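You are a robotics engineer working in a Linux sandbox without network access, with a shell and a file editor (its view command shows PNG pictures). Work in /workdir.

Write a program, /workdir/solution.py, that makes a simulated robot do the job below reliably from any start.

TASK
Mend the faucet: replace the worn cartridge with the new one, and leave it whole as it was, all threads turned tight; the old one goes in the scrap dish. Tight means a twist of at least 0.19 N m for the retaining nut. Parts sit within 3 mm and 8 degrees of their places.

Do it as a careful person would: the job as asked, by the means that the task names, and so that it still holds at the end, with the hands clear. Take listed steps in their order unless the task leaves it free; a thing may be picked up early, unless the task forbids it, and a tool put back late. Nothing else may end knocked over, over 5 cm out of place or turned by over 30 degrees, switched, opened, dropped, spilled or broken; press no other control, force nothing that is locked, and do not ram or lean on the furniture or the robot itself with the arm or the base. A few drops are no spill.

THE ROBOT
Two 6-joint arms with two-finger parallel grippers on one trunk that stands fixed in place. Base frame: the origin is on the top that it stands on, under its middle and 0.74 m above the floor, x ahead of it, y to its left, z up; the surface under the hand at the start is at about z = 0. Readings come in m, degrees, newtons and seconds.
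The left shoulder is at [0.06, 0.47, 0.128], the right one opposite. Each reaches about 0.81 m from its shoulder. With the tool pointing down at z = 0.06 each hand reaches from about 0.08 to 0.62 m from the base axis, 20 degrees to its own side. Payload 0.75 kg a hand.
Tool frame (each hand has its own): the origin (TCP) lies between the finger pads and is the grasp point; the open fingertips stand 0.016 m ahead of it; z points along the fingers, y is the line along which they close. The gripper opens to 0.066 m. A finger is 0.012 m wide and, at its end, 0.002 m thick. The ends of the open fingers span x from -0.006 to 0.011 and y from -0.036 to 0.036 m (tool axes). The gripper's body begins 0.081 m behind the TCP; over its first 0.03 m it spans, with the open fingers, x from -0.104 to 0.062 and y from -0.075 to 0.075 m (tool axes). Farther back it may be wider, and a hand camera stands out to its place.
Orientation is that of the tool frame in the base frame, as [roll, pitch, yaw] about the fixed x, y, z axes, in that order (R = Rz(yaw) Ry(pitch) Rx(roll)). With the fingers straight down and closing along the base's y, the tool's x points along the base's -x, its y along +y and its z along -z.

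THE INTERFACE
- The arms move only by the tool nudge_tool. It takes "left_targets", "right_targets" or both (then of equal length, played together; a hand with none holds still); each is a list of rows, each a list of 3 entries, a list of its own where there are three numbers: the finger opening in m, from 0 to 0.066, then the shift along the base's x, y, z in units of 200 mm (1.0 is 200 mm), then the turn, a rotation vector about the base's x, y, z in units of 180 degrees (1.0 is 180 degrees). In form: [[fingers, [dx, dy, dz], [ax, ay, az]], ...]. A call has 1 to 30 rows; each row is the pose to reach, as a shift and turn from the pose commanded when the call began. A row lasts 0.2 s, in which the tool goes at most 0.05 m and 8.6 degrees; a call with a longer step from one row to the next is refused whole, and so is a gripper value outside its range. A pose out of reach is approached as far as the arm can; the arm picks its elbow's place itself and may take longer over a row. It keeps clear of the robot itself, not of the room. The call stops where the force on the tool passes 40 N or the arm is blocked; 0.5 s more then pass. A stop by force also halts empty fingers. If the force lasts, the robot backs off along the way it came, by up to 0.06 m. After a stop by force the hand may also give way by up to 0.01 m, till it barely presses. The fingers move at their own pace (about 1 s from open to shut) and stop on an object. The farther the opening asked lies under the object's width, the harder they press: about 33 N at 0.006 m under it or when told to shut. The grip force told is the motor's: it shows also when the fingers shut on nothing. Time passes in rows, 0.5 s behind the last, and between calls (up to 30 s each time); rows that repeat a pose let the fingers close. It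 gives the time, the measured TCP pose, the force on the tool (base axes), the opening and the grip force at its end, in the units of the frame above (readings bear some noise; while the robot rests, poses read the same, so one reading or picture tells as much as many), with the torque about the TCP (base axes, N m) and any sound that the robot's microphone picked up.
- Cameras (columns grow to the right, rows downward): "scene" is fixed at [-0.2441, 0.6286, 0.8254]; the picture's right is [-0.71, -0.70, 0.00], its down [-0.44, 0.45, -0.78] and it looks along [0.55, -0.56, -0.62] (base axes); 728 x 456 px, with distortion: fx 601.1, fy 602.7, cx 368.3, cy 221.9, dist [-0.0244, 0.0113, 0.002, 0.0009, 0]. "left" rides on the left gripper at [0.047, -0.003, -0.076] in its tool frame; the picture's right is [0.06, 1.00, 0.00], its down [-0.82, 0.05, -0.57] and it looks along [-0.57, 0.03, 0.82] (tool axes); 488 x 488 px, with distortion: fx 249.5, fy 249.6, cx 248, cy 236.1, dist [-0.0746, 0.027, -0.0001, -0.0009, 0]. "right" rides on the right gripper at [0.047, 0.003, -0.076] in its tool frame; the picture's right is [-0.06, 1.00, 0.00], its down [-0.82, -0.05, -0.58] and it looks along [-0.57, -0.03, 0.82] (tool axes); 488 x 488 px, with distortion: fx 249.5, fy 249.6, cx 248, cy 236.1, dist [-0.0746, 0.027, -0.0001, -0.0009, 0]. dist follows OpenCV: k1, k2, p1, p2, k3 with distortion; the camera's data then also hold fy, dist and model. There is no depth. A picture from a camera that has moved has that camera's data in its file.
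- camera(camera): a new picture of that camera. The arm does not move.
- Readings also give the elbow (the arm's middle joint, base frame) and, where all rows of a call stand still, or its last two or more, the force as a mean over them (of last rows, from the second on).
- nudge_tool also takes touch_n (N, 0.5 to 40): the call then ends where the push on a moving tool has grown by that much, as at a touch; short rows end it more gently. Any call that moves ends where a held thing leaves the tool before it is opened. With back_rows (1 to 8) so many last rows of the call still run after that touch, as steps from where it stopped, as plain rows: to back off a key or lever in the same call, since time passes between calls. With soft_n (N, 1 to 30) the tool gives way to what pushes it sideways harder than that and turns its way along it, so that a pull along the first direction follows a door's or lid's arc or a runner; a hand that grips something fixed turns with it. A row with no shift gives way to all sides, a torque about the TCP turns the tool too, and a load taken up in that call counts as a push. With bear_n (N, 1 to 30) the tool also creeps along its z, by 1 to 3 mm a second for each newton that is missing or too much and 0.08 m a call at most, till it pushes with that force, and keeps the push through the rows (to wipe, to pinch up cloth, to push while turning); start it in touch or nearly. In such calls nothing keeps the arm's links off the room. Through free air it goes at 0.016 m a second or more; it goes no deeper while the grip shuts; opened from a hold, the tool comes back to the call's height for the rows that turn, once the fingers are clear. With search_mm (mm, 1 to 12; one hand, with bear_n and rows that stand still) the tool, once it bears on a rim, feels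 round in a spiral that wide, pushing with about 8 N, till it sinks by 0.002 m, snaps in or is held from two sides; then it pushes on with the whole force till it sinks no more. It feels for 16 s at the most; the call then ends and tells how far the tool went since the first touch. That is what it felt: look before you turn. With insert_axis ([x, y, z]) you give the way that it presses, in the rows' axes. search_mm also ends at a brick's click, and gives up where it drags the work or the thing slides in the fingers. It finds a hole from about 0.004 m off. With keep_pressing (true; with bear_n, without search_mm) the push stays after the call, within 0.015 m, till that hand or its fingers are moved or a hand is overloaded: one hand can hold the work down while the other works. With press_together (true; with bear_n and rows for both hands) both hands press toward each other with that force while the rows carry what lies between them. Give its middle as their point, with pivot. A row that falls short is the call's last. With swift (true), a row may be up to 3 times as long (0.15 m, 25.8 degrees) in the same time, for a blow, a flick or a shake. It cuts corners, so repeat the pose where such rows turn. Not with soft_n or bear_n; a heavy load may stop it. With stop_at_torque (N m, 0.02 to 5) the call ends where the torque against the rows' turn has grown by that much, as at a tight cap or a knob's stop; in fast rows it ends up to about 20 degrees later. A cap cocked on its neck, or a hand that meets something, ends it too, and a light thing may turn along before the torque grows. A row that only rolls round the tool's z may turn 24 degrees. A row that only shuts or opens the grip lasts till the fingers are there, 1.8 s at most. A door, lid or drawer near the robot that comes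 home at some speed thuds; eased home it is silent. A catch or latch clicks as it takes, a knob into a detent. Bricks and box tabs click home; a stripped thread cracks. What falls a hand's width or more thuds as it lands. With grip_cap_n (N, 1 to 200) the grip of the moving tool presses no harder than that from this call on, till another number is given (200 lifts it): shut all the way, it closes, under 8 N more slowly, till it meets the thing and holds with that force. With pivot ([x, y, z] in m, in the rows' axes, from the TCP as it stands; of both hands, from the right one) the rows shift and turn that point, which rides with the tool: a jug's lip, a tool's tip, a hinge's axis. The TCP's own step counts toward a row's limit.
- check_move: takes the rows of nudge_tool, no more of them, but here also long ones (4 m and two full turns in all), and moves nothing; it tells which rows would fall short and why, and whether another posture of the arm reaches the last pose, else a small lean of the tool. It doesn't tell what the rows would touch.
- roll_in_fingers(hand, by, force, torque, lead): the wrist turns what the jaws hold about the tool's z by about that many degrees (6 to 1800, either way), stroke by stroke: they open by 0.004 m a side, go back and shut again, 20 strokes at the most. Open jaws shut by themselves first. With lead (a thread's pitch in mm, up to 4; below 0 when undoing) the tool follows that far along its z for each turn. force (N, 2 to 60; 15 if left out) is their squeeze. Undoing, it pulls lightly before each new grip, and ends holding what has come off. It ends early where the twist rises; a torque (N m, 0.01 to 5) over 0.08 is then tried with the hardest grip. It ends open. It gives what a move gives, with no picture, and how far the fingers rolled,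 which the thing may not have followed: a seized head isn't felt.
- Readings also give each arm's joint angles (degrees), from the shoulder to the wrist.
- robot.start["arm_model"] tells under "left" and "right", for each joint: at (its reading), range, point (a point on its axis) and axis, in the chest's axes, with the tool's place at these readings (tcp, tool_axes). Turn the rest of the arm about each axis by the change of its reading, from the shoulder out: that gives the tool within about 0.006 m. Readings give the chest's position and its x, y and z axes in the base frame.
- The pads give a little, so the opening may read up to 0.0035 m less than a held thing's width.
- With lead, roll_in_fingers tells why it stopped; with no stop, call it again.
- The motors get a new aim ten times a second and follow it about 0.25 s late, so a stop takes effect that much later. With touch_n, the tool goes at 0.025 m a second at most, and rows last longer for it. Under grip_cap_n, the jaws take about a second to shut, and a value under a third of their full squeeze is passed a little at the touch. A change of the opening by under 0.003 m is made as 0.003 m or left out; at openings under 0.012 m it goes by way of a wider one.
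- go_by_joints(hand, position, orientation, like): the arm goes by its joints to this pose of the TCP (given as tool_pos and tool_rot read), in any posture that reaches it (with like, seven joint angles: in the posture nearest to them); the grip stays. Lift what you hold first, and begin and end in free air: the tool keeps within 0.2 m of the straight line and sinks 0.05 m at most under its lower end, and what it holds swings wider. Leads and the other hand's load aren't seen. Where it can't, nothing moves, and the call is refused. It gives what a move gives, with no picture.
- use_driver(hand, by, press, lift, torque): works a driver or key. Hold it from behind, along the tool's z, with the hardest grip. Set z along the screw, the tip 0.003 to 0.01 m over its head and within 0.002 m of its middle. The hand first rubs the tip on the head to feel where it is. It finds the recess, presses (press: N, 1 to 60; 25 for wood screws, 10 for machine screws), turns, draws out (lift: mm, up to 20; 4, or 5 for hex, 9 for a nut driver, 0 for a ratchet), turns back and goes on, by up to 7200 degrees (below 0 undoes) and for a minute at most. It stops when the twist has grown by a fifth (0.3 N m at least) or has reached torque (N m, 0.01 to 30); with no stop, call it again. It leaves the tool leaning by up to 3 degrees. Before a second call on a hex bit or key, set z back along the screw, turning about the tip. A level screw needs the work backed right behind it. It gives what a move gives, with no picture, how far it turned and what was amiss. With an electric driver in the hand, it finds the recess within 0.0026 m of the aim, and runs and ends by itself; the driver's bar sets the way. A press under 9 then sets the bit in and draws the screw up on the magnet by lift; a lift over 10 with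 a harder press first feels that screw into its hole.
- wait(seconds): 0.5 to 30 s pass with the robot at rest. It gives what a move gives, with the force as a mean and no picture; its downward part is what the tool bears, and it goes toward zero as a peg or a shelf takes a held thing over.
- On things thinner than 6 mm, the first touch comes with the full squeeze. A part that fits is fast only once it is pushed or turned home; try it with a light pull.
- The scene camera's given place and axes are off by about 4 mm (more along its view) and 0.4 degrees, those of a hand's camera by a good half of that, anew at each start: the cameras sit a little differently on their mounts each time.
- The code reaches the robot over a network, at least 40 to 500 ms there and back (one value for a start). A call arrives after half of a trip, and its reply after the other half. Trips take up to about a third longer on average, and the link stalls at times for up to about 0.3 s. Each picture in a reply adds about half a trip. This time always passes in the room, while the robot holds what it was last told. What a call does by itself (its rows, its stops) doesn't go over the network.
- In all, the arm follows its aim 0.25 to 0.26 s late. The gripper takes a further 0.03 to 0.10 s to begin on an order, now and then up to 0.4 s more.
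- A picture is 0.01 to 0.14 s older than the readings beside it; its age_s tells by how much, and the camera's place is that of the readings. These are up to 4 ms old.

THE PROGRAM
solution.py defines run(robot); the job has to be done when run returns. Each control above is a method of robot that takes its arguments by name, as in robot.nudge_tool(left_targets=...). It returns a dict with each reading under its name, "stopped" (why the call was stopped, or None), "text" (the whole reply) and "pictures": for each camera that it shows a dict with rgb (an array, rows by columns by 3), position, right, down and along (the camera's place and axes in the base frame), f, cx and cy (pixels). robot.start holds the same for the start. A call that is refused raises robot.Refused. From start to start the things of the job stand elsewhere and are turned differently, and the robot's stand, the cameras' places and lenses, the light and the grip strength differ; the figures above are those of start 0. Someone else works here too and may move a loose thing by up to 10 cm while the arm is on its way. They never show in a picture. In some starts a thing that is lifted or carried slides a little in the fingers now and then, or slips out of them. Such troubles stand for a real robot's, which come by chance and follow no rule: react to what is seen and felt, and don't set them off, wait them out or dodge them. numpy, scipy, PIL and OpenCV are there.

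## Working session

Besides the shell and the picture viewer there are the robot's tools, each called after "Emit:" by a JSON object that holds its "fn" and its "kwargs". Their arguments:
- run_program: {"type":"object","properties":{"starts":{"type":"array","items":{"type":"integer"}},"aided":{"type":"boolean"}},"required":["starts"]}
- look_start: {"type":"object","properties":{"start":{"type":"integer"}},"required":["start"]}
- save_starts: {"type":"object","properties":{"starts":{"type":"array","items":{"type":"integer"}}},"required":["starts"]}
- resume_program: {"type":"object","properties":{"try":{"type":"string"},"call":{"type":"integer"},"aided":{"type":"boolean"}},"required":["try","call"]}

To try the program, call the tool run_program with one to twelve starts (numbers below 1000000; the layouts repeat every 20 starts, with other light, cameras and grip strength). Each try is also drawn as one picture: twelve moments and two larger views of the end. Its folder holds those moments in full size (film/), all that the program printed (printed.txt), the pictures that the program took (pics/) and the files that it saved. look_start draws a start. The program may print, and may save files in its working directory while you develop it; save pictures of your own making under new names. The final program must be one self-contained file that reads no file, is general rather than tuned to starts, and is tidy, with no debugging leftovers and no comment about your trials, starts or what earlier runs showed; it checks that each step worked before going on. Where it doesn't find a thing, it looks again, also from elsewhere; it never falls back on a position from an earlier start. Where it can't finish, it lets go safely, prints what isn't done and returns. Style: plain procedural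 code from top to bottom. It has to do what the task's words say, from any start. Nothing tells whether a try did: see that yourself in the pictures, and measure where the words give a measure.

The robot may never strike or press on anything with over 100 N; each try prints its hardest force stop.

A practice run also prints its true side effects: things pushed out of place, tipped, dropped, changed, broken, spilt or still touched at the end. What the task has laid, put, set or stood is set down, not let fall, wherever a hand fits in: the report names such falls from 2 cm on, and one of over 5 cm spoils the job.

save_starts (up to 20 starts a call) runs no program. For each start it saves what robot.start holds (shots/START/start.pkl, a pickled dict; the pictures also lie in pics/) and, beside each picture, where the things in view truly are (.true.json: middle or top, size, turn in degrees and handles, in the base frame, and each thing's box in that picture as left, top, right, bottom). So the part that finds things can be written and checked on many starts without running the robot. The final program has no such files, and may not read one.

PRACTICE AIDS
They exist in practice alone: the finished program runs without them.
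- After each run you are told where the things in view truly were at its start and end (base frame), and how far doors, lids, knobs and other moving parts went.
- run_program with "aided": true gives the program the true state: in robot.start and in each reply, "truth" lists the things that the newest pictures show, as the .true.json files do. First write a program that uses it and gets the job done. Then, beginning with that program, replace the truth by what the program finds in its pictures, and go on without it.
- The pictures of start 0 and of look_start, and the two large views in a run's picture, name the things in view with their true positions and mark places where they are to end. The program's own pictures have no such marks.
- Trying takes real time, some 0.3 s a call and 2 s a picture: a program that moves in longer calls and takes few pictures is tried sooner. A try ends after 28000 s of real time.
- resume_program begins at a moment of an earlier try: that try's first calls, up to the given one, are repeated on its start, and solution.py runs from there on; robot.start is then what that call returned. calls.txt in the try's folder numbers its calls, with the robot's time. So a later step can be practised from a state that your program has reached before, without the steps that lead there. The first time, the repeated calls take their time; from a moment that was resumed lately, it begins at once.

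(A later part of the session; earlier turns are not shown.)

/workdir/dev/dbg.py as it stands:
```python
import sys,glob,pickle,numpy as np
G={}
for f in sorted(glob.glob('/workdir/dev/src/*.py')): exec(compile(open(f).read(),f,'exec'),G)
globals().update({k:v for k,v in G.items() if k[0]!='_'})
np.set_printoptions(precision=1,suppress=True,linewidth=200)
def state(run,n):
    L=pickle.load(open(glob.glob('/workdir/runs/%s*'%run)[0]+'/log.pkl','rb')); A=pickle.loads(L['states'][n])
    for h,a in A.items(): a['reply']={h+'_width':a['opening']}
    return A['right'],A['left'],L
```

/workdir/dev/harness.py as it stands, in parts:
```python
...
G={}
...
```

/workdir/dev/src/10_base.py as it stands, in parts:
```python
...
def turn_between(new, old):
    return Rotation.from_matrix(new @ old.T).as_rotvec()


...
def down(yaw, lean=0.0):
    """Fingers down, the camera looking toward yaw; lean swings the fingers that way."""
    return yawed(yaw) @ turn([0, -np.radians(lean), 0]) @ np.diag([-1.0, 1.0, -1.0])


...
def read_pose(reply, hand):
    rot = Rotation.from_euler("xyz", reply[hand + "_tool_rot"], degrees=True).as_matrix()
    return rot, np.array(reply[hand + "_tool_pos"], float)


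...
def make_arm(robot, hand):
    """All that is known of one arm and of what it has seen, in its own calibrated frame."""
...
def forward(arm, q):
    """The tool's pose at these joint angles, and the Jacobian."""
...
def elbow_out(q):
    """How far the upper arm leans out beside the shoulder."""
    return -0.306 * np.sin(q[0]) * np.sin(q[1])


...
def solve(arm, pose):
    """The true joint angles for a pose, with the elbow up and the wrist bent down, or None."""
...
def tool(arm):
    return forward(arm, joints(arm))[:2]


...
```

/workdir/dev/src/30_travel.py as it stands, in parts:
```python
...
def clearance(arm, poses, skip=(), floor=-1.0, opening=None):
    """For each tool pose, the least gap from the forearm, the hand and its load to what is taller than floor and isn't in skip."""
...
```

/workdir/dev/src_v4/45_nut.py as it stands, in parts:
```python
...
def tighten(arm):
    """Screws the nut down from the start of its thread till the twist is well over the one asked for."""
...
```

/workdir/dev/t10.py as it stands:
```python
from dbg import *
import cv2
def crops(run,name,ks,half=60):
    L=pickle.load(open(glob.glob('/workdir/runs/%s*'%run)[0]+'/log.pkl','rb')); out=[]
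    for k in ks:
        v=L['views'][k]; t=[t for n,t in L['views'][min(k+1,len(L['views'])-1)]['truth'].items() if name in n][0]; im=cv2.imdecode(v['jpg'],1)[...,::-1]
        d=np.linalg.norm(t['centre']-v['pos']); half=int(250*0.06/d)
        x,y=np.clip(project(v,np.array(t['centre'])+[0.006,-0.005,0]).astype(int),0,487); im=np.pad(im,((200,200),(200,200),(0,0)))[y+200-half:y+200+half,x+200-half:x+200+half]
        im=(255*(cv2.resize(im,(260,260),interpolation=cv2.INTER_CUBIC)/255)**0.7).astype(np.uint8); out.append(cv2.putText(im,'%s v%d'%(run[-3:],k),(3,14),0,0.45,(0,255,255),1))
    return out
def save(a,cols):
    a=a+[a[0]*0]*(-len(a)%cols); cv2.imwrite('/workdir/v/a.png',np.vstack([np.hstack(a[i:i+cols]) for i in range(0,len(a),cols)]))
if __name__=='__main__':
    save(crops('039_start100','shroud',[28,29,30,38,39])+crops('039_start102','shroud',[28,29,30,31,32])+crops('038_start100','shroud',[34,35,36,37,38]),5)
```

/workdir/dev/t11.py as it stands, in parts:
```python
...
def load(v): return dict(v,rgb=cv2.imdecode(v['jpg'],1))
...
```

```bash
cd /workdir; f=runs/041_start143/log.txt; grep "scan#" $f | awk '$1>=300' | sed 's/  */ /g' | awk '{s=$7+0; if ($4 ~ /]/) s=$5; if (s>0.45) print}' | cut -c1-110; cd dev; python - <<'EOF'
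from t10 import *
save(crops('041_start143','ring',[61,62,63,66,67,68,69,70,71,72]),5)
EOF
```

```text
 300 scan#61 v[61, 62, 63] 46 0.90 [254.1 -22.8 8.4] y-70.1 t[0. 0.] 0.4s
 300 scan#62 v[61, 62, 63] 40 0.50 [253.9 -23.4 149.4] y0.0 t[0. 0.] 0.2s
 300 scan#63 v[61, 62, 63] 40 0.58 [256.5 -23.1 147.1] y-4.9 t[-14.9 0.8] 1.4s
 320 scan#64 v[65, 66, 67, 68, 69, 70, 71, 72] 46 0.59 [254.5 -22.7 8.4] y-70.0 t[0. 0.] 1.2s
 320 scan#75 v[70, 69, 71] 40 0.56 [256.1 -19.4 149.8] y74.9 t[-11.3 -21.9] 0.8s
 320 scan#77 v[70, 69, 71] 40 0.84 [162. 105.5 43.7] y-73.7 t[-15.2 36.3] 0.4s
 320 scan#83 v[66, 72, 67] 40 0.48 [ 248.6 -114. 16.7] y-87.6 t[-9.8 37.2] 0.3s
 320 scan#85 v[71, 69, 70] 40 0.56 [256.1 -19.4 149.8] y74.9 t[-11.3 -21.9] 0.8s
 320 scan#87 v[70, 69, 71] 40 0.48 [248.1 123.5 43.5] y161.2 t[33.7 -2.7] 0.4s
 320 scan#92 v[67, 66, 68] 40 0.54 [ 421.9 -253.3 21. ] y166.7 t[40.7 -7.6] 0.2s
 333 scan#96 v[74, 75, 76] 40 0.62 [240.4 17.2 38.7] y-129.5 t[22.2 17.8] 1.4s
 354 scan#105 v[83, 82, 84] 40 0.59 [235.3 -34.2 147.9] y-103.7 t[ 2.6 27.6] 0.7s
 354 scan#112 v[84, 82, 83] 40 0.68 [242.7 18.7 35.9] y0.0 t[0. 0.] 0.1s
 354 scan#113 v[84, 82, 83] 40 0.72 [240.3 18.8 43.7] y-140.8 t[27. 17.2] 0.7s
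```

View /workdir/v/a.png

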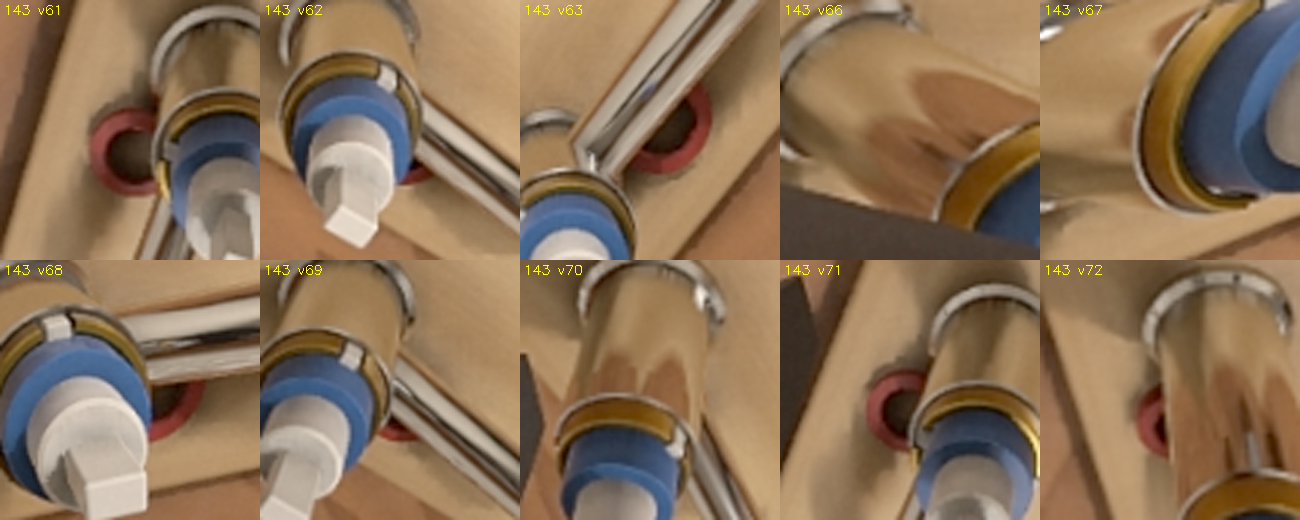

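```bash
cd /workdir/dev; cat > t15.py <<'EOF'
from dbg import *
np.set_printoptions(precision=2,suppress=True)
for d in sorted(sum([glob.glob('/workdir/runs/%s*'%r) for r in sys.argv[1:]],[])):
    L=pickle.load(open(d+'/log.pkl','rb')); A=[pickle.loads(L['states'][n]).get('right') for n in sorted(L['states'])]; A=[a for a in A if a]
    big=[[] for _ in range(6)]; small=[[] for _ in range(6)]
    for a,b in zip(A,A[1:]):
        went=np.degrees(b['q']-a['q']); slack=np.degrees(b['aim']-b['q']-(sag(b,b['q'])-b['sag']))
        if b['push'] or abs(slack).max()>2 or not (b['aim']-b['q']).any(): continue
        for j in range(6):
            if abs(went[j])>3: big[j].append((np.sign(went[j]),slack[j]))
            elif 0.05<abs(went[j])<1: small[j].append((np.sign(went[j]),slack[j]))
    def f(D): 
        D=[np.array(x) for x in D]; return np.array([(np.median(x[x[:,0]>0,1])-np.median(x[x[:,0]<0,1]))/2 for x in D]),np.array([np.std(x[x[:,0]>0,1]) for x in D])
    print(d[-12:],'big',f(big)[0],'small',*f(small))
L=pickle.load(open('/workdir/runs/041_start141/log.pkl','rb'))
for n in range(414,425):
    a=pickle.loads(L['states'][n])['right']; print(n,np.degrees(a['q'])[:3],'aim',np.degrees(a['aim'])[:3],'sag',np.degrees(a['sag'])[:3],forward(a,a['q']+a['offset'])[1]*1000)
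EOF
python t15.py 040 041
```

```text
040_start132 big [0.18 0.57 0.58 0.23 0.22 0.52] small [ 0.15  0.25  0.25 -0.01 -0.03  0.11] [0.19 0.45 0.35 0.15 0.2  0.34]
040_start133 big [0.27 0.56 0.57 0.26 0.19 0.48] small [ 0.11  0.25  0.23 -0.02  0.02  0.02] [0.22 0.4  0.41 0.12 0.2  0.31]
040_start134 big [0.31 0.62 0.5  0.22 0.14 0.41] small [ 0.12  0.25  0.17 -0.03 -0.07  0.02] [0.21 0.45 0.28 0.21 0.19 0.37]
040_start135 big [0.22 0.52 0.51 0.29 0.18 0.38] small [ 0.07  0.37  0.21 -0.03 -0.02  0.06] [0.21 0.43 0.48 0.36 0.46 0.5 ]
040_start136 big [0.19 0.6  0.52 0.39 0.19 0.53] small [ 0.1   0.23  0.21 -0.01 -0.    0.06] [0.31 0.35 0.44 0.3  0.35 0.6 ]
040_start137 big [0.25 0.6  0.61 0.15 0.18 0.55] small [ 0.11  0.24  0.13 -0.02 -0.    0.1 ] [0.13 0.43 0.4  0.18 0.25 0.32]
041_start138 big [0.24 0.64 0.48 0.25 0.07 0.36] small [ 0.09  0.27  0.17 -0.04 -0.03  0.01] [0.23 0.51 0.32 0.32 0.48 0.38]
041_start139 big [0.25 0.53 0.54 0.06 0.2  0.38] small [ 0.13  0.3   0.27 -0.02 -0.05  0.02] [0.22 0.24 0.34 0.12 0.18 0.22]
041_start140 big [0.24 0.53 0.61 0.24 0.16 0.52] small [ 0.13  0.13  0.25 -0.02  0.01  0.07] [0.23 0.27 0.37 0.12 0.2  0.24]
041_start141 big [0.31 0.61 0.51 0.21 0.12 0.42] small [ 0.15  0.27  0.21 -0.04  0.01 -0.  ] [0.24 0.41 0.34 0.26 0.18 0.37]
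041_start142 big [0.24 0.56 0.61 0.19 0.14 0.46] small [ 0.15  0.2   0.26 -0.03  0.01  0.05] [0.21 0.42 0.36 0.21 0.16 0.26]
041_start143 big [0.2  0.67 0.64 0.23 0.21 0.34] small [ 0.09  0.4   0.19 -0.02  0.04  0.03] [0.3  0.42 0.38 0.29 0.42 0.27]
414 [69.7   7.67 79.94] aim [69.43  6.36 81.64] sag [-0.22 -0.6   2.16] [194.42 -95.26 232.15]
415 [63.74  5.09 83.78] aim [64.09  2.48 86.55] sag [ 0.13 -0.87  2.4 ] [ 228.55 -123.52  229.64]
416 [64.3   4.62 87.71] aim [65.04  2.22 90.03] sag [ 0.25 -0.94  2.37] [ 225.14 -124.54  212.19]
417 [64.37  4.64 87.75] aim [65.08  2.82 89.63] sag [ 0.36 -0.94  2.37] [ 223.65 -125.65  211.87]
418 [64.49  4.63 87.78] aim [65.26  2.83 89.68] sag [ 0.44 -0.94  2.37] [ 223.96 -123.97  211.79]
419 [64.47  4.63 87.7 ] aim [64.93  2.82 89.7 ] sag [ 0.44 -0.94  2.37] [ 224.05 -125.77  212.22]
420 [64.5   4.6  87.63] aim [64.91  2.82 89.62] sag [ 0.44 -0.94  2.37] [ 223.15 -124.37  212.73]
421 [64.49  4.73 87.34] aim [64.94  2.8  89.55] sag [ 0.44 -0.94  2.37] [ 224.85 -124.38  213.38]
422 [64.49  4.73 87.34] aim [64.94  2.8  89.55] sag [ 0.44 -0.94  2.37] [ 224.85 -124.38  213.38]
423 [64.89  4.73 88.08] aim [65.35  2.19 91.2 ] sag [ 0.44 -0.94  2.37] [ 223.   -122.13  209.53]
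424 [64.83  4.41 88.79] aim [64.75  2.27 92.28] sag [ 0.44 -0.94  2.37] [ 223.41 -122.32  207.96]
```

```bash
cd /workdir/dev; cat > t16.py <<'EOF'
from dbg import *
np.set_printoptions(precision=2,suppress=True)
for d in sorted(sum([glob.glob('/workdir/runs/%s*'%r) for r in sys.argv[1:]],[])):
    L=pickle.load(open(d+'/log.pkl','rb')); N=sorted(L['states']); A={n:pickle.loads(L['states'][n]).get('right') for n in N}
    S=np.degrees([A[n]['sag'] for n in N if A[n]]); print(d[-12:],'max',abs(S).max(0),'end',S[-1])
    if '141' in d[-3:]:
        for n in N[20::14]: print('   ',n,np.degrees(A[n]['sag']),'q',np.degrees(A[n]['q']).round())
EOF
python t16.py 040 041
```

```text
040_start132 max [0.45 1.92 4.74 1.1  4.21 1.23] end [ 0.17 -1.92  4.74 -0.33 -4.21  1.06]
040_start133 max [0.69 2.43 5.99 1.97 4.92 2.48] end [ 0.46 -2.43  5.99 -1.02 -4.92  1.16]
040_start134 max [0.6  1.54 4.27 1.23 3.73 1.53] end [ 0.51 -1.54  4.27 -1.18 -3.73  1.53]
040_start135 max [0.5  1.02 1.47 1.2  2.74 2.08] end [ 0.46 -0.55  1.47 -0.95 -1.27  1.69]
040_start136 max [0.74 1.04 2.02 1.35 3.   2.17] end [ 0.55 -0.    1.48 -1.12 -0.86  1.58]
040_start137 max [0.9  3.45 7.23 2.04 5.4  3.04] end [ 0.53 -3.45  7.23 -1.38 -5.4   1.19]
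041_start138 max [0.77 1.14 2.4  1.21 2.71 2.35] end [ 0.61 -0.74  2.13 -1.14 -1.84  1.76]
041_start139 max [1.38 1.01 2.51 2.02 3.17 3.52] end [ 0.38 -1.01  2.48 -1.   -2.37  1.38]
041_start140 max [ 5.88  5.64 15.18  4.62  9.    5.19] end [ 5.88 -2.63 15.18 -4.26 -9.    5.19]
041_start141 max [0.44 1.7  2.51 1.41 3.02 2.21] end [-0.    1.17  0.49 -0.8  -0.7   1.42]
    20 [ 0.14  0.04 -0.15 -0.03 -0.03  0.04] q [ 32. -17. 123.   3.  78.  41.]
    34 [ 0.24 -0.01 -0.3  -0.18  0.14  0.11] q [ 12. -20. 102.  -2.  97.   7.]
    48 [-0.05 -0.21  0.14  0.06 -0.06 -0.2 ] q [ 65.   5.  92.  -2.  81. -75.]
    62 [-0.18  0.1  -0.1   0.06 -0.21 -0.32] q [  76.  -17.  108.   -2.   90. -124.]
    76 [-0.01  0.32 -0.41  0.01  0.16 -0.11] q [ 29.  14. 107.  -2.  57. 116.]
    90 [ 0.08 -0.01 -0.09 -0.08 -0.08 -0.06] q [ 64.   6.  98.  -2.  74. -75.]
    104 [ 0.08 -0.01 -0.1   0.06  0.01  0.12] q [ 65.   6.  98.  -2.  74. 151.]
    118 [ 0.05 -0.01 -0.13  0.03  0.05  0.06] q [ 65.   6.  98.  -2.  74. 151.]
    132 [ 0.05 -0.01 -0.13  0.03 -0.12 -0.02] q [ 65.   6.  98.  -2.  74. -39.]
    146 [-0.12  0.06 -0.38  0.08  0.12 -0.35] q [ 12.   8. 123.  -2.  47.  56.]
    160 [-0.07  0.26 -0.17  0.16 -0.17 -0.37] q [  19.   24.   92.   -2.   62. -124.]
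    174 [ 0.04  0.08 -0.04 -0.01 -0.28  0.12] q [ 65.   5.  92.  -2.  81. -76.]
    188 [-0.05 -0.13 -0.   -0.05 -0.15 -0.04] q [ 37. -14. 134.  -2.  58.  -4.]
    202 [-0.11 -0.17  0.05  0.   -0.17 -0.08] q [ 12. -20. 101.  -2.  98.   8.]
    216 [-0.11 -0.17  0.05  0.   -0.17 -0.08] q [ 12. -20. 101.  -2.  98.   8.]
    230 [-0.01  0.38 -0.18  0.12 -0.04 -0.1 ] q [74. 42. 55. -2. 81. 46.]
    244 [-0.34 -0.17  0.    0.34  0.08 -0.34] q [ 64.   5.  88.  -2.  85. -76.]
    258 [-0.06  0.12 -0.18  0.32  0.07 -0.3 ] q [  20.   27.   94.   -2.   57. -124.]
    272 [ 0.02 -0.19  0.14  0.1  -0.33 -0.1 ] q [ 65.   5.  92.  -2.  81. -77.]
    286 [-0.04 -0.07 -0.03 -0.1  -0.17 -0.15] q [ 13.   8. 122.  -2.  48.  20.]
    300 [-0.27 -0.13 -0.04 -0.04 -0.19 -0.23] q [ 65.   5.  93.  -2.  79. -76.]
    314 [-0.23 -0.14  0.05  0.13 -0.23 -0.14] q [ 65.   6.  98.  -2.  74. 151.]
    328 [-0.06 -0.13  0.08  0.03 -0.31 -0.29] q [ 64.   6.  98.  -2.  73. 150.]
    342 [-0.05 -0.04 -0.04  0.04 -0.25 -0.32] q [ 65.   6.  98.  -2.  74. -40.]
    356 [-0.05  0.02 -0.04  0.12 -0.12 -0.36] q [ 65.   6.  98.  -3.  73. 101.]
    370 [-0.38  0.86  0.08  0.64 -0.03 -0.27] q [ 29.  17. 108.  -2.  52. 116.]
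    384 [ 0.24 -1.04  2.46 -0.42 -3.02  1.05] q [ 65.   5.  92.  -1.  81. -75.]
    398 [ 0.06 -1.12  2.51 -0.07 -2.6   0.96] q [  77.  -16.  108.   -3.   91. -124.]
    412 [-0.39 -0.42  1.86  0.67 -2.52  0.51] q [  76.  -16.  108.   -2.   91. -124.]
    426 [ 0.27 -1.24  2.51  0.08 -2.68  1.15] q [  77.  -16.  106.   -3.   92. -124.]
    440 [-0.31 -0.29  1.71  0.67 -2.67  0.26] q [  77.   -3.  138.   -3.   43. -123.]
    454 [ 0.05  0.08  1.4  -1.11 -1.62  1.66] q [ 25.   8. 116.  -2.  55.  -5.]
    468 [ 0.13 -0.36  2.21 -0.8  -2.75  1.28] q [ 10.  14.  50.  -3. 109. -64.]
    482 [-0.19  1.7   0.19 -1.04 -1.31  1.3 ] q [  7.  -7. 140.  -2.  46.  55.]
041_start142 max [0.75 1.31 2.84 1.46 3.34 2.41] end [ 0.52 -0.85  2.84 -1.13 -2.42  1.95]
041_start143 max [1.15 0.7  2.79 1.65 2.54 1.03] end [-0.98  0.33  1.62  1.23 -1.3  -0.7 ]
```

```bash
cd /workdir/dev; cat > t17.py <<'EOF'
from dbg import *
np.set_printoptions(precision=1,suppress=True)
for d in sorted(sum([glob.glob('/workdir/runs/%s*'%r) for r in sys.argv[1:]],[])):
    L=pickle.load(open(d+'/log.pkl','rb')); N=sorted(L['states']); A={n:pickle.loads(L['states'][n]).get('right') for n in N}; N=[n for n in N if A[n]]
    def off(a): return 1000*(forward(a,a['aim']-sag(a,a['q'])+a['sag'])[1]-forward(a,a['q'])[1])
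    for m,n in zip(N,N[1:]):
        a,b=A[m],A[n]
        if np.linalg.norm(off(b)-off(a))>11: print(d[-12:],n,b['held'],'off',off(a),off(b),'from',tool(a)[1]*1000,'to',tool(b)[1]*1000,'q',np.degrees(b['q']).round())
EOF
python t17.py 040 041_start138 041_start141 | cut -c1-200
```

```text
040_start132 179 None off [ 2.1 -0.8  7.2] [-1.9  0.3 -3.7] from [305.7 -93.1 226.4] to [305.7 -93.  185.4] q [ 57.  18.  74.  -1.  91. -78.]
040_start132 228 None off [ 0.8 -2.2 -7.1] [ 0.1 -1.2  5.3] from [113.7  57.5  79.7] to [113.5  57.1  76.2] q [84. 39. 60. -1. 84. 75.]
040_start132 233 cartridge off [ 1.1  1.7 12.4] [ 0.2  1.6 -1.6] from [112.7  55.2 106. ] to [113.4  53.9 233.1] q [ 84.  37.  33.  -0. 108.  75.]
040_start132 249 None off [ 0.8 -1.8 -8.2] [0.  0.2 3. ] from [307.2 -93.5 183.5] to [307.2 -93.4 183.5] q [ 57.  18.  75.  -1.  89. -78.]
040_start132 261 ring off [-3.  -0.2 -5.1] [3.5 1.1 8.9] from [ 498.  -340.4   17.2] to [ 497.5 -340.4   44. ] q [17. 26. 89. -1. 68. -2.]
040_start132 277 None off [-0.6 -1.1 -8.5] [-1.   0.8  2.4] from [307.7 -93.3 162.1] to [307.7 -93.3 162.1] q [ 57.  19.  77.  -1.  87. -78.]
040_start132 306 None off [ 1.3 -2.  -8.3] [0.6 0.8 3.9] from [305.9 -92.2 148.8] to [305.9 -92.2 148.7] q [ 57.  19.  80.  -0.  84. -78.]
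040_start132 347 None off [0.2 2.8 1.7] [ -0.9  -1.4 -10.2] from [306.  -92.6 147.3] to [305.7 -92.3 146.7] q [57. 19. 80. -1. 84. 87.]
040_start132 357 None off [-0.4 -0.   2.7] [ -0.8   0.9 -11.2] from [305.2 -90.1 147.1] to [306.8 -89.2 238.9] q [ 58.  18.  63.  -2. 100. 102.]
040_start132 383 None off [  0.3  -5.5 -19.1] [-1.6 -2.5 -6.5] from [305.8 -92.3 149.5] to [306.  -92.1 149.5] q [ 57.  18.  81.   0.  83. -48.]
040_start132 420 None off [ -4.2  -6.6 -30.7] [-1.9 -2.7 -6.2] from [305.3 -92.3 190.7] to [305.3 -92.3 190.5] q [ 57.  17.  75.  -1.  89. -78.]
040_start133 100 None off [-0.8  0.7 -4.3] [1.3 2.9 8.6] from [193.3 -17.  141.9] to [193.6 -15.1 142.2] q [ 74.  24.  73.   0.  85. 154.]
040_start133 240 cartridge off [ 0.2  1.  -3.5] [1.1 2.4 8.8] from [315.6  12.5  81.2] to [315.3  13.1 105. ] q [62. 43. 48.  0. 91. 37.]
040_start133 272 ring off [-0.8  1.1  8.2] [-1.7  2.6 -2.8] from [ 400.5 -358.4  226.6] to [179.   23.  231.9] q [ 76.  35.  38.   0. 109. -34.]
040_start133 283 None off [ -0.9  -1.1 -10.2] [-0.7  0.6  1.4] from [196.2 -15.1 166.9] to [195.6 -14.9 167. ] q [ 73.  23.  70.   0.  88. -37.]
040_start133 300 nut off [-0.1  1.2  9.1] [-2.6  3.8 -1.9] from [ 157.1 -237.6  229.4] to [199.7  22.7 236.9] q [ 74.  36.  35.   0. 109.  -6.]
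040_start133 302 nut off [-2.6  3.8 -1.9] [ 0.1 -3.6  6.5] from [199.7  22.7 236.9] to [196.  -13.5 231.9] q [ 73.  26.  53.   0. 103.  -6.]
040_start133 310 None off [-2.7  0.2 -8.6] [-1.4  0.9  3.5] from [195.7 -16.3 151.3] to [195.6 -16.2 151.3] q [73. 23. 72.  0. 85. -6.]
040_start133 348 None off [-1.4  2.6  7.1] [ -0.5  -1.6 -11.5] from [195.5 -14.8 144.7] to [195.4 -15.2 144.3] q [73. 24. 72.  0. 85. 95.]
040_start133 354 None off [-0.7  2.1  2.1] [ -0.9   1.2 -13.2] from [194.7 -15.1 144.5] to [195.3 -13.4 239.8] q [ 74.  24.  55.  -0. 101.  99.]
040_start133 368 shroud off [ 0.7 -0.2 -1.9] [  2.9  -2.  -14.4] from [ 118.2 -157.9  230.7] to [182.   28.9 233.7] q [ 76.  44.  20.   0. 120. -33.]
040_start133 384 None off [ -2.3  -4.3 -21.8] [-1.3 -2.  -9.5] from [196.2 -15.1 150.9] to [196.  -14.9 151.1] q [ 73.  23.  73.   0.  85. -38.]
040_start133 420 None off [ -2.1  -6.  -35.9] [-0.9 -2.9 -9. ] from [195.2 -15.3 189.3] to [195.1 -15.2 189.2] q [ 73.  23.  67.   0.  91. -39.]
040_start134 230 cartridge off [-0.2 -1.5 -4.2] [0.4 1.  8. ] from [361.2 -17.   78.2] to [362.1 -17.5 104.5] q [56. 42. 49.  2. 91. 55.]
040_start134 287 None off [  1.9  -1.6 -11.6] [-0.3 -0.5  0.1] from [217.6 -38.2 162.3] to [217.7 -38.1 162.4] q [ 70.  20.  75.   2.  85. -34.]
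040_start134 304 nut off [-2.1  3.2 -2.5] [ 0.4 -3.7  5.7] from [207.    0.  233.9] to [219.4 -34.4 228.8] q [ 70.  22.  59.   2. 100. -35.]
040_start134 313 None off [-2.  -0.2 -9.9] [-0.8  0.1  2.2] from [217.9 -37.2 149.4] to [217.9 -37.2 149.5] q [ 70.  21.  77.   2.  83. -35.]
040_start134 380 shroud off [ -1.6  -2.4 -10.8] [1.9 2.  0.2] from [ 399.9 -160.4   23.8] to [ 399.1 -162.1   48.8] q [42. 26. 88.  2. 67. 61.]
040_start134 414 shroud off [-0.7 -1.7 -2.7] [ -2.6   1.4 -13.9] from [ 265.4 -156.7  232.7] to [208.3   3.6 235. ] q [ 72.  33.  39.   5. 110. -32.]
040_start134 427 None off [ -2.4  -4.5 -18.3] [-0.7 -3.1 -6.3] from [217.  -35.  148.7] to [216.9 -34.9 148.8] q [ 70.  20.  77.   3.  82. -36.]
040_start134 462 None off [ -2.5  -7.1 -33. ] [-1.1 -3.3 -7. ] from [217.2 -36.3 190.8] to [217.2 -36.3 190.8] q [ 70.  19.  71.   2.  89. -34.]
040_start135 175 cartridge off [ 1.2 -0.8 -3.7] [-0.2  1.1  7.8] from [ 147.8 -134.8  183.2] to [ 148.5 -135.2  227.9] q [75. -3. 93.  4. 90. -7.]
040_start135 263 None off [  0.5  -1.7 -10.2] [0.1 1.3 0.8] from [ 148.4 -135.   160.7] to [ 148.5 -134.9  160.8] q [ 75.  -2. 104.   4.  77.  -7.]
040_start135 293 None off [ 1.1 -1.4 -8.8] [0.3 0.7 2. ] from [ 148.3 -135.8  154. ] to [ 148.3 -135.9  154.1] q [ 75.  -2. 106.   4.  76. -37.]
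040_start135 370 None off [ -0.1  -4.8 -15.8] [ 0.1 -2.6 -4.5] from [ 148.2 -135.7  149.5] to [ 148.3 -135.7  149.6] q [ 75.  -2. 106.   4.  75.  -8.]
040_start135 403 None off [ -1.3  -5.8 -20.7] [-0.1 -1.3 -3.1] from [ 148.6 -136.   190.1] to [ 148.8 -136.1  190.2] q [ 75.  -4. 101.   4.  81.  -8.]
040_start136 48 None off [-0.1 -1.1  8. ] [ 0.2 -1.2 -4.6] from [191.8 -90.1 243.6] to [195.2 -91.5 189. ] q [70.  8. 87.  2. 84. 31.]
040_start136 230 cartridge off [-0.3  0.6 -4. ] [ 0.2  2.8 10. ] from [170.2  55.6  79.9] to [170.4  55.8 103.9] q [78. 40. 52.  2. 89. 12.]
040_start136 268 None off [ -0.4  -0.2 -11.2] [0.3 0.9 0.4] from [192.3 -92.1 161.7] to [192.3 -92.3 161.8] q [71.  8. 92.  2. 79. 31.]
040_start136 296 None off [  2.7  -1.8 -10.2] [1.5 1.  1.8] from [192.2 -91.8 151.9] to [192.3 -91.9 151.9] q [71.  8. 93.  2. 77.  1.]
040_start136 383 None off [ -1.   -4.9 -17.8] [-1.4 -2.  -6.3] from [192.9 -91.2 148.9] to [192.8 -91.3 149. ] q [70.  8. 94.  3. 76.  0.]
040_start136 417 None off [ -2.5  -7.3 -27.3] [-1.1 -2.6 -6.2] from [192.6 -91.5 190.3] to [192.8 -91.5 190.4] q [71.  7. 88.  3. 84. 31.]
040_start137 69 None off [1.  1.1 8.7] [-0.   3.3 -2.9] from [ 201.5 -161.1  225.2] to [205.9  12.9 230.3] q [ 73.  34.  40.  -0. 104. -24.]
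040_start137 166 None off [ 2.8 -1.3 -7.2] [ 2.1 -2.5  4.4] from [207.2  13.7 228.2] to [206.9  13.3 158.9] q [ 73.  31.  58.  -1.  90. -24.]
040_start137 246 cartridge off [-2.1 -1.8 -2.9] [ 1.7  1.6 11.6] from [334.3 -74.8  78.3] to [333.5 -75.4 102.8] q [ 55.  27.  75.  -1.  77. -96.]
040_start137 247 cartridge off [ 1.7  1.6 11.6] [ 0.4  1.  -1.9] from [333.5 -75.4 102.8] to [333.7 -75.9 232. ] q [ 55.  27.  50.  -1. 101. -96.]
040_start137 250 cartridge off [-1.1  2.4 -4. ] [ 2.5 -4.1  5.7] from [202.3  52.8 232.7] to [207.5  15.4 226. ] q [ 73.  35.  38.  -1. 105. -24.]
040_start137 260 None off [-0.3 -1.8  5.3] [-0.7 -0.7 -8.7] from [207.8  14.2 184.5] to [208.1  14.  183.1] q [ 73.  31.  53.  -1.  93. -24.]
040_start137 261 None off [-0.7 -0.7 -8.7] [-0.1 -0.8  2.8] from [208.1  14.  183.1] to [208.   14.  183.2] q [ 73.  31.  53.  -1.  93. -24.]
040_start137 275 ring off [-0.1  0.1  5.7] [ 4.3  2.1 -4.2] from [  99.4 -242.3  227.3] to [202.1  50.3 233.2] q [ 75.  36.  35.  -1.  98. -23.]
040_start137 277 ring off [ 4.3  2.1 -4.2] [ 2.2 -4.5  5.4] from [202.1  50.3 233.2] to [208.2  14.9 225. ] q [ 73.  35.  39.  -1. 105. -24.]
040_start137 286 None off [-2.5 -1.  -9.3] [ 0.3 -1.8  3.1] from [208.2  12.6 161. ] to [208.3  12.7 161.1] q [ 73.  30.  59.  -1.  88. -24.]
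040_start137 300 nut off [-0.  -1.2  0.5] [ 2.9  3.1 10.8] from [ 300.8 -159.5   22.4] to [ 299.7 -161.6   47.8] q [  52.   15.  106.   -1.   58. -110.]
040_start137 305 nut off [ 3.2 -0.7 -3.9] [ 1.7 -4.7  9.1] from [203.8  55.  237.4] to [208.9  14.7 227.7] q [ 73.  36.  36.  -0. 107. -25.]
040_start137 317 None off [-1.3 -2.4 -7.9] [ 0.1 -1.1  4.1] from [208.   14.4 149.6] to [208.   14.4 149.7] q [ 73.  31.  60.  -0.  86. -25.]
040_start137 356 None off [-1.9 -1.1  5.3] [ -0.4  -1.4 -13.9] from [208.4  13.4 145.2] to [208.   13.8 144.7] q [73. 31. 61. -0. 86. 86.]
040_start137 364 None off [ 0.  -0.4 -2. ] [  1.    1.2 -14.8] from [207.8  13.5 149.8] to [207.1  12.4 241.9] q [ 73.  33.  39.  -0. 104.  94.]
040_start137 376 shroud off [ -1.3  -3.6 -13.7] [-0.2  3.4 -4.7] from [ 120.3 -159.8   23.2] to [ 120.4 -161.3   52. ] q [ 79.   2. 124.  -1.  52.  60.]
040_start137 379 shroud off [  4.4   1.1 -14.7] [ 2.6 -3.9 -4.6] from [199.7  58.5 243.5] to [203.   59.9 226.5] q [ 75.  40.  30.   0. 100. -23.]
040_start137 395 None off [ -0.4  -4.2 -21.2] [-0.1 -3.  -8.5] from [208.   13.2 149.2] to [207.9  13.2 149.4] q [ 73.  30.  62.   0.  85. -25.]
040_start137 413 handle off [ 0.6  0.1 -3.1] [ -2.6   2.5 -16. ] from [ 203.8 -154.8  227.3] to [201.9  60.1 232.7] q [ 75.  40.  28.  -1. 101. -22.]
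040_start137 415 handle off [ -2.6   2.5 -16. ] [ 0.9 -4.9 -5.8] from [201.9  60.1 232.7] to [209.7  21.  229. ] q [ 73.  36.  35.  -1. 106. -25.]
040_start137 431 None off [ -1.9  -6.9 -37.5] [-1.  -3.1 -6.5] from [207.8  13.8 188.3] to [207.9  13.8 188.4] q [ 73.  29.  55.  -0.  91. -27.]
041_start138 79 None off [-3.3 -4.3 -8.3] [-0.2  1.9  0.3] from [ 240.4 -218.4   25.2] to [ 240.3 -218.9   25.4] q [ 54.   5. 126.   1.  48. 120.]
041_start138 219 None off [  0.1  -2.4 -11. ] [-0.3 -0.8  2.8] from [281.6  17.2  84.9] to [281.4  15.6  80.2] q [ 66.  40.  58.   1.  81. -15.]
041_start138 226 cartridge off [ 1.5  1.5 11.9] [ 1.8  1.4 -4.2] from [281.4  15.1 114. ] to [280.8  14.3 239.9] q [ 66.  36.  35.   0. 101. -15.]
041_start138 252 ring off [-3.2 -1.9 -4.6] [ 3.1 -0.   5.7] from [ 418.5 -417.9   19.3] to [ 419.1 -417.5   48.3] q [  8.  11. 113.   1.  56.  60.]
041_start138 268 None off [ -1.   -1.  -13.2] [ 0.3 -0.2 -0.6] from [150.9 -98.7 164.3] to [151.  -98.7 164.4] q [ 76.   5.  96.   1.  77. -18.]
041_start138 295 None off [ -1.2  -0.2 -12.4] [0.1 0.  0.8] from [150.4 -99.  151.9] to [150.4 -99.  152. ] q [ 76.   6.  98.   1.  75. -19.]
041_start138 371 None off [ -1.2  -4.  -20.8] [-0.2 -2.2 -6.2] from [150.3 -97.7 153.1] to [150.2 -97.7 153.1] q [ 76.   6.  97.   1.  75. -17.]
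041_start138 405 None off [ -2.2  -8.6 -24.8] [-1.  -3.3 -4.1] from [150.3 -98.2 193. ] to [150.3 -98.2 193. ] q [ 77.   4.  93.   0.  81. -17.]
041_start141 81 None off [ -4.9  -0.8 -10.9] [ 1.4  1.3 -1.7] from [ 402.1 -278.5   25.3] to [ 401.9 -279.2   26.3] q [ 29.  17. 108.  -2.  53. 116.]
041_start141 232 cartridge off [-0.7 -0.6 -2.6] [0.8 2.2 9.9] from [205.6  53.4  82.3] to [205.   53.2 106.9] q [74. 41. 50. -2. 86. 46.]
041_start141 233 cartridge off [0.8 2.2 9.9] [ 1.4  1.7 -1.5] from [205.   53.2 106.9] to [203.9  53.4 231.8] q [74. 37. 35. -2. 97. 47.]
041_start141 249 None off [ -0.5  -1.3 -13.5] [ 1.1 -0.8  0.9] from [ 223.4 -123.7  188.8] to [ 223.2 -123.9  189. ] q [ 65.   5.  92.  -2.  81. -76.]
041_start141 261 ring off [-2.3 -1.6 -5.6] [3.6 1.  8.7] from [ 481.4 -320.5   18.1] to [ 480.9 -319.8   45.4] q [  20.   25.   92.   -2.   62. -124.]
041_start141 277 None off [ -1.4  -0.8 -10.7] [-0.2  0.5  0.4] from [ 223.7 -124.4  162.3] to [ 223.7 -124.3  162.5] q [ 65.   5.  96.  -2.  76. -76.]
041_start141 308 None off [  0.2  -1.  -11.4] [1.9 0.2 1.1] from [ 224.2 -123.8  152. ] to [ 224.2 -123.9  152.1] q [ 65.   6.  98.  -2.  73. -76.]
041_start141 394 None off [ -3.3  -3.7 -19.3] [-1.4 -2.6 -5.5] from [ 222.9 -123.7  151.5] to [ 222.8 -123.7  151.6] q [ 64.   6.  98.  -1.  74. -76.]
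041_start141 450 handle off [ -7.8  -8.7 -16.8] [-0.2  2.  -1.7] from [ 123.9 -217.6   35.5] to [ 122.  -218.5   63.1] q [  76.  -10.  135.   -2.   51. -124.]
041_start141 457 handle off [ -1.2   0.4 -15.3] [ 3.8 -0.3 -0.4] from [ 381.1 -320.7   36.2] to [ 378.9 -321.6   63.4] q [ 25.   7. 114.  -2.  57.  -4.]
041_start141 462 handle off [ -5.4  -1.5 -18.3] [ 3.3 -1.9  0.5] from [ 381.6 -400.6   35.3] to [ 381.9 -400.5   60.7] q [ 12.   4. 119.  -2.  55.  -4.]
041_start141 467 handle off [ -5.    1.  -19.9] [ 3.1 -0.1  1.1] from [ 461.  -401.1   35.4] to [ 460.8 -400.9   60.8] q [ 10.  17. 101.  -3.  61. -63.]
041_start141 477 handle off [ -3.7  -3.6 -15.3] [ 3.  -1.1  1.4] from [ 461.  -320.4   36.4] to [ 457.4 -321.7   63.3] q [20. 19. 97. -2. 61. 55.]
041_start141 478 handle off [ 3.  -1.1  1.4] [-1.5 -4.8 -8.4] from [ 457.4 -321.7   63.3] to [ 296.4 -439.1   67.3] q [  7. -13. 137.  -2.  54.  55.]
```

```bash
cd /workdir; awk -v a=336 -v b=358 '$1+0>=a && $1+0<=b' runs/040_start132/log.txt | sed 's/  */ /g' | cut -c1-250; cd dev; python - <<'EOF'
from dbg import *
np.set_printoptions(precision=1,suppress=True)
L=pickle.load(open('/workdir/runs/040_start132/log.pkl','rb'))
for n in range(343,362):
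    a=pickle.loads(L['states'][n])['right']; print(n,1000*(forward(a,a['aim'])[1]-forward(a,a['q'])[1]),np.degrees(a['aim']-a['q']),np.degrees(a['sag']),a['push'])
EOF
```

```text
 336 fingers(0.066) -> 0.0659 [306.4 -91.9 147.8] y82.6 t[0.1 0.1] F[2.1 3.1 1.3] Mz 0.00 w 65.9
 339 settle([306. -92.3 147. ] y-88.1 t[0. 0.]) -> [306.2 -92.3 147.7] y-87.9 t[0.1 0. ] F[1.1 2.4 0.3] Mz 0.01 w 65.9
 340 fingers(0) -> 0.0497 [305.9 -91.9 147.6] y-87.9 t[0. 0.1] F[-0.3 -1.6 0.1] Mz 0.02 w 49.7
 341 T retaining nut [0.298, -0.094, 0.14] 142.0 0 [0.124, 0.157]
 341 roll(2.705) -> True [305.9 -92.7 146.8] y82.3 t[-0. -0.1] F[1.6 1.5 4.7] Mz 0.16 w 49.7
 343 fingers(0.066) -> 0.0656 [306. -92.5 146.9] y82.2 t[-0. -0.] F[1.7 2.1 0.1] Mz 0.00 w 65.6
 345 settle([306. -92.3 146.2] y-88.2 t[0. 0.]) -> [305.4 -92.5 146.6] y-88.2 t[-0.2 0. ] F[-3.8 -6.6 -3.5] Mz -0.12 w 65.6
 346 fingers(0) -> 0.0502 [306. -92.6 147.3] y-87.8 t[-0. 0.] F[-5.8 -9.1 0.1] Mz -0.01 w 50.2
 347 T retaining nut [0.298, -0.094, 0.14] 18.0 0 [0.123, 0.156]
 347 STOP stopped in row 19 (right hand): the torque grew by the amount asked; the commanded pose is now the measured one
 347 roll(2.705) -> False [305.7 -92.3 146.7] y148.6 t[-0.1 -0. ] F[1.6 6.5 2.7] Mz -0.49 w 50.2
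 348 roll(1.611) -> True [305.6 -92.1 146.6] y146.4 t[-0.1 -0. ] F[-0.5 -3. -9. ] Mz 0.35 w 50.0
 349 roll(1.65) -> True [305. -91.5 146.8] y144.0 t[-0.1 0.1] F[-1.5 -2.8 -8.2] Mz 0.35 w 49.7
 350 roll(1.693) -> True [304.7 -91.3 146.9] y142.1 t[-0.1 0.1] F[-1.3 -3.6 -8.3] Mz 0.49 w 49.7
 351 roll(1.727) -> True [304.7 -91.2 146.9] y139.8 t[ 0.2 -0.1] F[-1.9 -5. -8.7] Mz 0.47 w 49.7
 352 T retaining nut [0.298, -0.094, 0.14] 13.0 0 [0.123, 0.156]
 352 roll(1.769) -> True [304.7 -91.2 147. ] y137.8 t[ 0.4 -0.3] F[ -3.5 -6. -10.7] Mz 0.50 w 49.7
 353 T retaining nut [0.298, -0.094, 0.14] 11.0 0 [0.123, 0.156]
 353 roll(1.807) -> True [304.7 -91.1 147.1] y135.7 t[ 0.7 -0.5] F[ -3.3 -6.1 -10.5] Mz 0.50 w 49.7
 354 roll(1.847) -> True [304.7 -91. 147.5] y133.7 t[ 1. -0.7] F[ -3.2 -6.9 -10.6] Mz 0.58 w 49.7
 356 fingers(0.066) -> 0.0656 [305.2 -90.1 147.1] y133.8 t[ 1.1 -0.5] F[2.7 4.7 0.5] Mz -0.05 w 65.6
 357 lift_clear() -> [306.8 -89.2 238.9] y134.8 t[2.3 0.5] F[ -6. -10.5 -6. ] Mz -0.15 w 65.6
 358 fit#62 v[61] 48 0.68 [305.5 -92.7 -0.5] y-47.1 t[0. 0.] d [-0.5 -0.4 0. ] -0.9
 358 fit#63 v[61] 136 1.06 [306.1 -92.1 -0.5] y-47.1 t[0. 0.] d [0.1 0.3 0. ] 0.0
 358 SIGHT faucet ['nut'] 1 True 1.01
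 358 put_on(shroud) right
 358 pick(shroud) right
343 [ 0.1  2.  12. ] [ 0.  -1.  -0.8  0.2  0.3 -0.2] [ 0.  -0.  -0.3  0.2  0.2 -0.2] 0.0
344 [-0.5  1.6 10.1] [ 0.2 -0.9 -0.7  0.   0.4 -0.5] [ 0.  -0.  -0.4  0.2  0.3 -0.2] 0.0
345 [ 1.5  3.8 12.8] [ 0.1 -0.8 -1.3 -0.1  0.3 -0.4] [ 0.  -0.  -0.4  0.   0.3 -0.2] 0.0
346 [ 0.9  3.9 12.1] [ 0.2 -0.8 -1.2  0.   0.3 -0.1] [ 0.  -0.  -0.4  0.   0.3 -0.2] 0.0
347 [0. 0. 0.] [0. 0. 0. 0. 0. 0.] [ 0.  -0.  -0.4  0.   0.3 -0.2] 0.0
348 [0.3 0.9 6.8] [ 0.  -0.6 -0.5  0.   0.2  1.9] [ 0.  -0.  -0.4  0.   0.3 -0.2] 5
349 [0.8 0.5 6.7] [-0.  -0.5 -0.5 -0.1  0.3  1.7] [ 0.  -0.  -0.4  0.   0.3 -0.2] 5
350 [0.5 0.9 6.7] [-0.  -0.5 -0.5  0.1  0.2  2.2] [ 0.  -0.  -0.4  0.   0.3 -0.2] 5
351 [0.2 1.  6.7] [-0.2 -0.5 -0.5  0.4  0.3  1.7] [ 0.  -0.  -0.4  0.   0.3 -0.2] 5
352 [0.1 1.1 6.7] [-0.1 -0.5 -0.5  0.4  0.3  1.9] [ 0.  -0.  -0.4  0.   0.3 -0.2] 5
353 [0.2 1.1 6.7] [-0.1 -0.5 -0.5  0.4  0.2  1.8] [ 0.  -0.  -0.4  0.   0.3 -0.2] 5
354 [0.2 1.  6.4] [-0.2 -0.6 -0.4  0.5  0.1  1.9] [ 0.  -0.  -0.4  0.   0.3 -0.2] 5
355 [ 0.8  1.9 12.8] [ 0.  -1.1 -0.9  0.   0.3 -0.2] [ 0.  -0.  -0.4  0.   0.3 -0.2] 0.0
356 [ 0.3  1.1 13.1] [ 0.  -1.1 -0.9  0.   0.7 -0.2] [ 0.  -0.  -0.4  0.   0.3 -0.2] 0.0
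357 [-1.2  0.3 -0.8] [-0.1 -0.1  0.3  0.5 -0.2  0.6] [0.  0.3 0.2 0.2 0.  0.2] 0.0
358 [-1.2  0.3 -0.8] [-0.1 -0.1  0.3  0.5 -0.2  0.6] [0.  0.3 0.2 0.2 0.  0.2] 0.0
359 [-2.5 -3.3 -5.2] [-0.2 -0.5  1.4  0.1 -0.5  0.7] [ 0.1  0.3  0.7  0.1 -0.1  0.5] 0.0
360 [-0.9 -0.3 -8.6] [ 0.2  1.6  0.3 -0.2 -0.8  1.4] [ 0.   0.8  0.6 -0.  -0.4  0.9] 0.0
361 [-0.9 -0.3 -8.6] [ 0.2  1.6  0.3 -0.2 -0.8  1.4] [ 0.   0.8  0.6 -0.  -0.4  0.9] 0.0
```

```bash
cd /workdir; for d in runs/040* runs/041_start13[89] runs/041_start14[12]; do echo -n "$d: "; grep -c STOP $d/log.txt | tr '\n' ' '; awk '/STOP/ {p=1} p&&/roll\(/ {match($0,/F\[[^]]*\]/); s=substr($0,RSTART+2,RLENGTH-3); n=split(s,a," "); printf "%s/%s ", a[n], $(NF-2)} p&&/lift_clear/ {exit}' $d/log.txt; echo; done
```

```text
runs/040_start132: 1 2.7/-0.49 -9./0.35 -8.2/0.35 -8.3/0.49 -8.7/0.47 -10.7/0.50 -10.5/0.50 -10.6/0.58 
runs/040_start133: 1 0.5/-0.47 -0.9/0.48 0.3/0.54 -0.2/0.59 
runs/040_start134: 1 0.5/-0.46 -6./0.45 0.9/0.37 1.5/0.28 2./0.21 1.1/0.47 
runs/040_start135: 1 -0.4/-0.40 -3.5/0.42 -3.1/0.42 -4.6/0.40 -4./0.43 -7.7/0.50 -3.6/0.63 
runs/040_start136: 1 0.1/-0.44 -0.6/0.44 0.2/0.49 -2.1/0.52 -4.1/0.47 -5.5/0.51 -5.2/0.47 -4.5/0.68 
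runs/040_start137: 1 0.7/-0.39 -3.1/0.44 -5.8/0.45 -11.6/0.45 -11.1/0.47 -9./0.61 
runs/041_start138: 1 0.4/-0.41 -7.1/0.44 -2.1/0.46 -6.4/0.43 -5.2/0.60 
runs/041_start139: 1 0.2/-0.43 -0.2/0.49 -0.3/0.46 0.9/0.45 -0.4/0.62 
runs/041_start141: 1 0.3/-0.49 0.4/0.48 0.2/0.49 0.7/0.52 0.6/0.44 0.1/0.30 0.2/0.33 0.4/0.64 
runs/041_start142: 1 2.3/-0.53 -4.2/0.45 -4.7/0.50 -6.2/0.50 -6.5/0.74 
```

```bash
cd /workdir/dev; cat > t18.py <<'EOF'
from dbg import *
import re
np.set_printoptions(precision=1,suppress=True)
for d in sorted(sum([glob.glob('/workdir/runs/%s*'%r) for r in sys.argv[1:]],[])):
    L=pickle.load(open(d+'/log.pkl','rb')); T=open(d+'/log.txt').read().split('\n')
    def after(word,what):
        i=[k for k,l in enumerate(T) if word in l][0]; return int([l for l in T[i:] if what in l][0].split()[0])
    try: n0,n1,ns=after('ENTRY ring','lift_clear'),after('tighten()','lift_clear'),after('tighten()','STOP')
    except IndexError: continue
    def lead(n): a=pickle.loads(L['states'][n])['right']; return 1000*(forward(a,a['aim'])[1]-forward(a,a['q'])[1])
    a=pickle.loads(L['states'][ns])['right']; s=1000*(forward(a,a['q']+sag(a,a['q']))[1]-forward(a,a['q'])[1])
    print(d[-12:],'offset',lead(n0)-lead(n1),'s',s,'before stop',lead(ns-1),'wrings',n1-ns-3)
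EOF
python t18.py 037 040 041
```

```text
037_start105 offset [0.9 2.6 6.1] s [1.9 2.7 8. ] before stop [1.5 3.  7.8] wrings 1
037_start106 offset [1.9 1.3 5.7] s [-1.   1.   9.1] before stop [-0.3  2.5  9.2] wrings 11
037_start113 offset [ 2.8  2.4 11. ] s [ 0.1  0.7 11.7] before stop [ 1.5  1.4 12.1] wrings 8
037_start118 offset [-0.3  3.6  2.7] s [ 1.2  2.7 10.1] before stop [ 0.7  2.7 10.1] wrings 13
040_start132 offset [ 0.9  1.5 11.8] s [ 0.9  2.1 12.6] before stop [ 0.9  3.9 12.1] wrings 7
040_start133 offset [ 0.9  2.1 11.4] s [-0.2  3.3 13.7] before stop [-1.   3.7 18.8] wrings 3
040_start134 offset [1.1 1.  9.1] s [0.2 2.1 9.3] before stop [0.3 0.3 7.1] wrings 5
040_start135 offset [1.5 2.7 7.3] s [2.2 3.3 8.5] before stop [1.9 3.2 8.1] wrings 6
040_start136 offset [0.4 3.8 6.8] s [0.9 2.9 9.5] before stop [0.8 3.  9.6] wrings 7
040_start137 offset [ 0.4 -0.  13.2] s [ 0.3  0.2 17. ] before stop [-1.7 -0.2 19.2] wrings 5
041_start138 offset [0.8 1.7 7.4] s [1.1 2.7 9.2] before stop [0.7 3.1 9.2] wrings 4
041_start139 offset [1.4 1.5 6.8] s [1.  2.1 7.7] before stop [1.3 2.9 8.1] wrings 4
041_start141 offset [1.2 1.9 4.5] s [0.9 2.2 8.3] before stop [1.1 1.7 9.4] wrings 7
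041_start142 offset [ 0.4  1.3 10.7] s [ 0.4  1.9 10.1] before stop [2.2 2.8 9.3] wrings 4
```

```bash
cd /workdir; cat > solution.py <<'EOF'
import sys,re,pickle; sys.path.insert(0,'/workdir/dev')
import harness as H, numpy as np
from harness import G
globals().update({k:v for k,v in G.items() if k[0]!='_' and k not in('run','print')})
def run(robot):
    arm=make_arm(robot,'right'); arm['things']['robot']=np.eye(3),np.zeros(3); rng=np.random.default_rng(0); out=[]
    rot0,pos0=read_pose(robot.start,'right')
    while len(out)<700:
        sh=rng.random()<0.5; a=rng.uniform(-0.3,1.6) if sh else rng.uniform(-1.7,0.6); d=rng.uniform(0.1,0.26) if sh else rng.uniform(0.06,0.2)
        pos=np.array([0.06*sh+d*np.cos(a),-0.47*sh+d*np.sin(a),rng.choice([0.02,0.02,0.05,0.08,0.15,0.23,0.28])]); pose=down(rng.uniform(-180,180),rng.choice([0,0,0,35,-35,55])),pos
        q=solve(arm,pose); gap=clearance(arm,[pose])[0]
        if q is None or not -0.02<gap<0.04 or elbow_out(q)>ELBOW: continue
        path=[forward(arm,x)[:2] for x in np.linspace(arm['q'],q,5)[1:]]
        r=robot.check_move(right_targets=[[0.066,((p-pos0)/0.2).tolist(),(turn_between(R,rot0)/np.pi).tolist()] for R,p in path])
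        out.append((sh,pose,q,gap,r['text']))
    pickle.dump(out,open('chk.pkl','wb'))
EOF
```

```text
(no output)
```

Emit:
{"fn": "run_program", "kwargs": {"starts": [0], "aided": true}}

```text
start 0: the program ran to its end; ended at 354 s after 700 calls; force stops 0; side effects: none; picture: runs/043_start0/film.png
truly, at the start (base frame, m): faucet body middle [0.183, -0.034, 0.065], turned -61.0 degrees; new cartridge middle [0.241, 0.24, 0.042], turned -70.0 degrees; chrome shroud middle [0.207, -0.078, 0.143], turned -61.0 degrees; faucet handle middle [0.193, -0.053, 0.189], turned -61.0 degrees; scrap dish top [0.297, -0.31, 0.004], turned -111.0 degrees; scrap dish middle [0.297, -0.31, 0.014], turned -111.0 degrees
truly, at the end (base frame, m): faucet body middle [0.183, -0.034, 0.065], turned -61.0 degrees; new cartridge middle [0.241, 0.24, 0.042], turned -70.0 degrees; chrome shroud middle [0.207, -0.078, 0.143], turned -61.0 degrees; faucet handle middle [0.193, -0.053, 0.189], turned -61.0 degrees; scrap dish top [0.297, -0.31, 0.004], turned -111.0 degrees; scrap dish middle [0.297, -0.31, 0.014], turned -111.0 degrees
```

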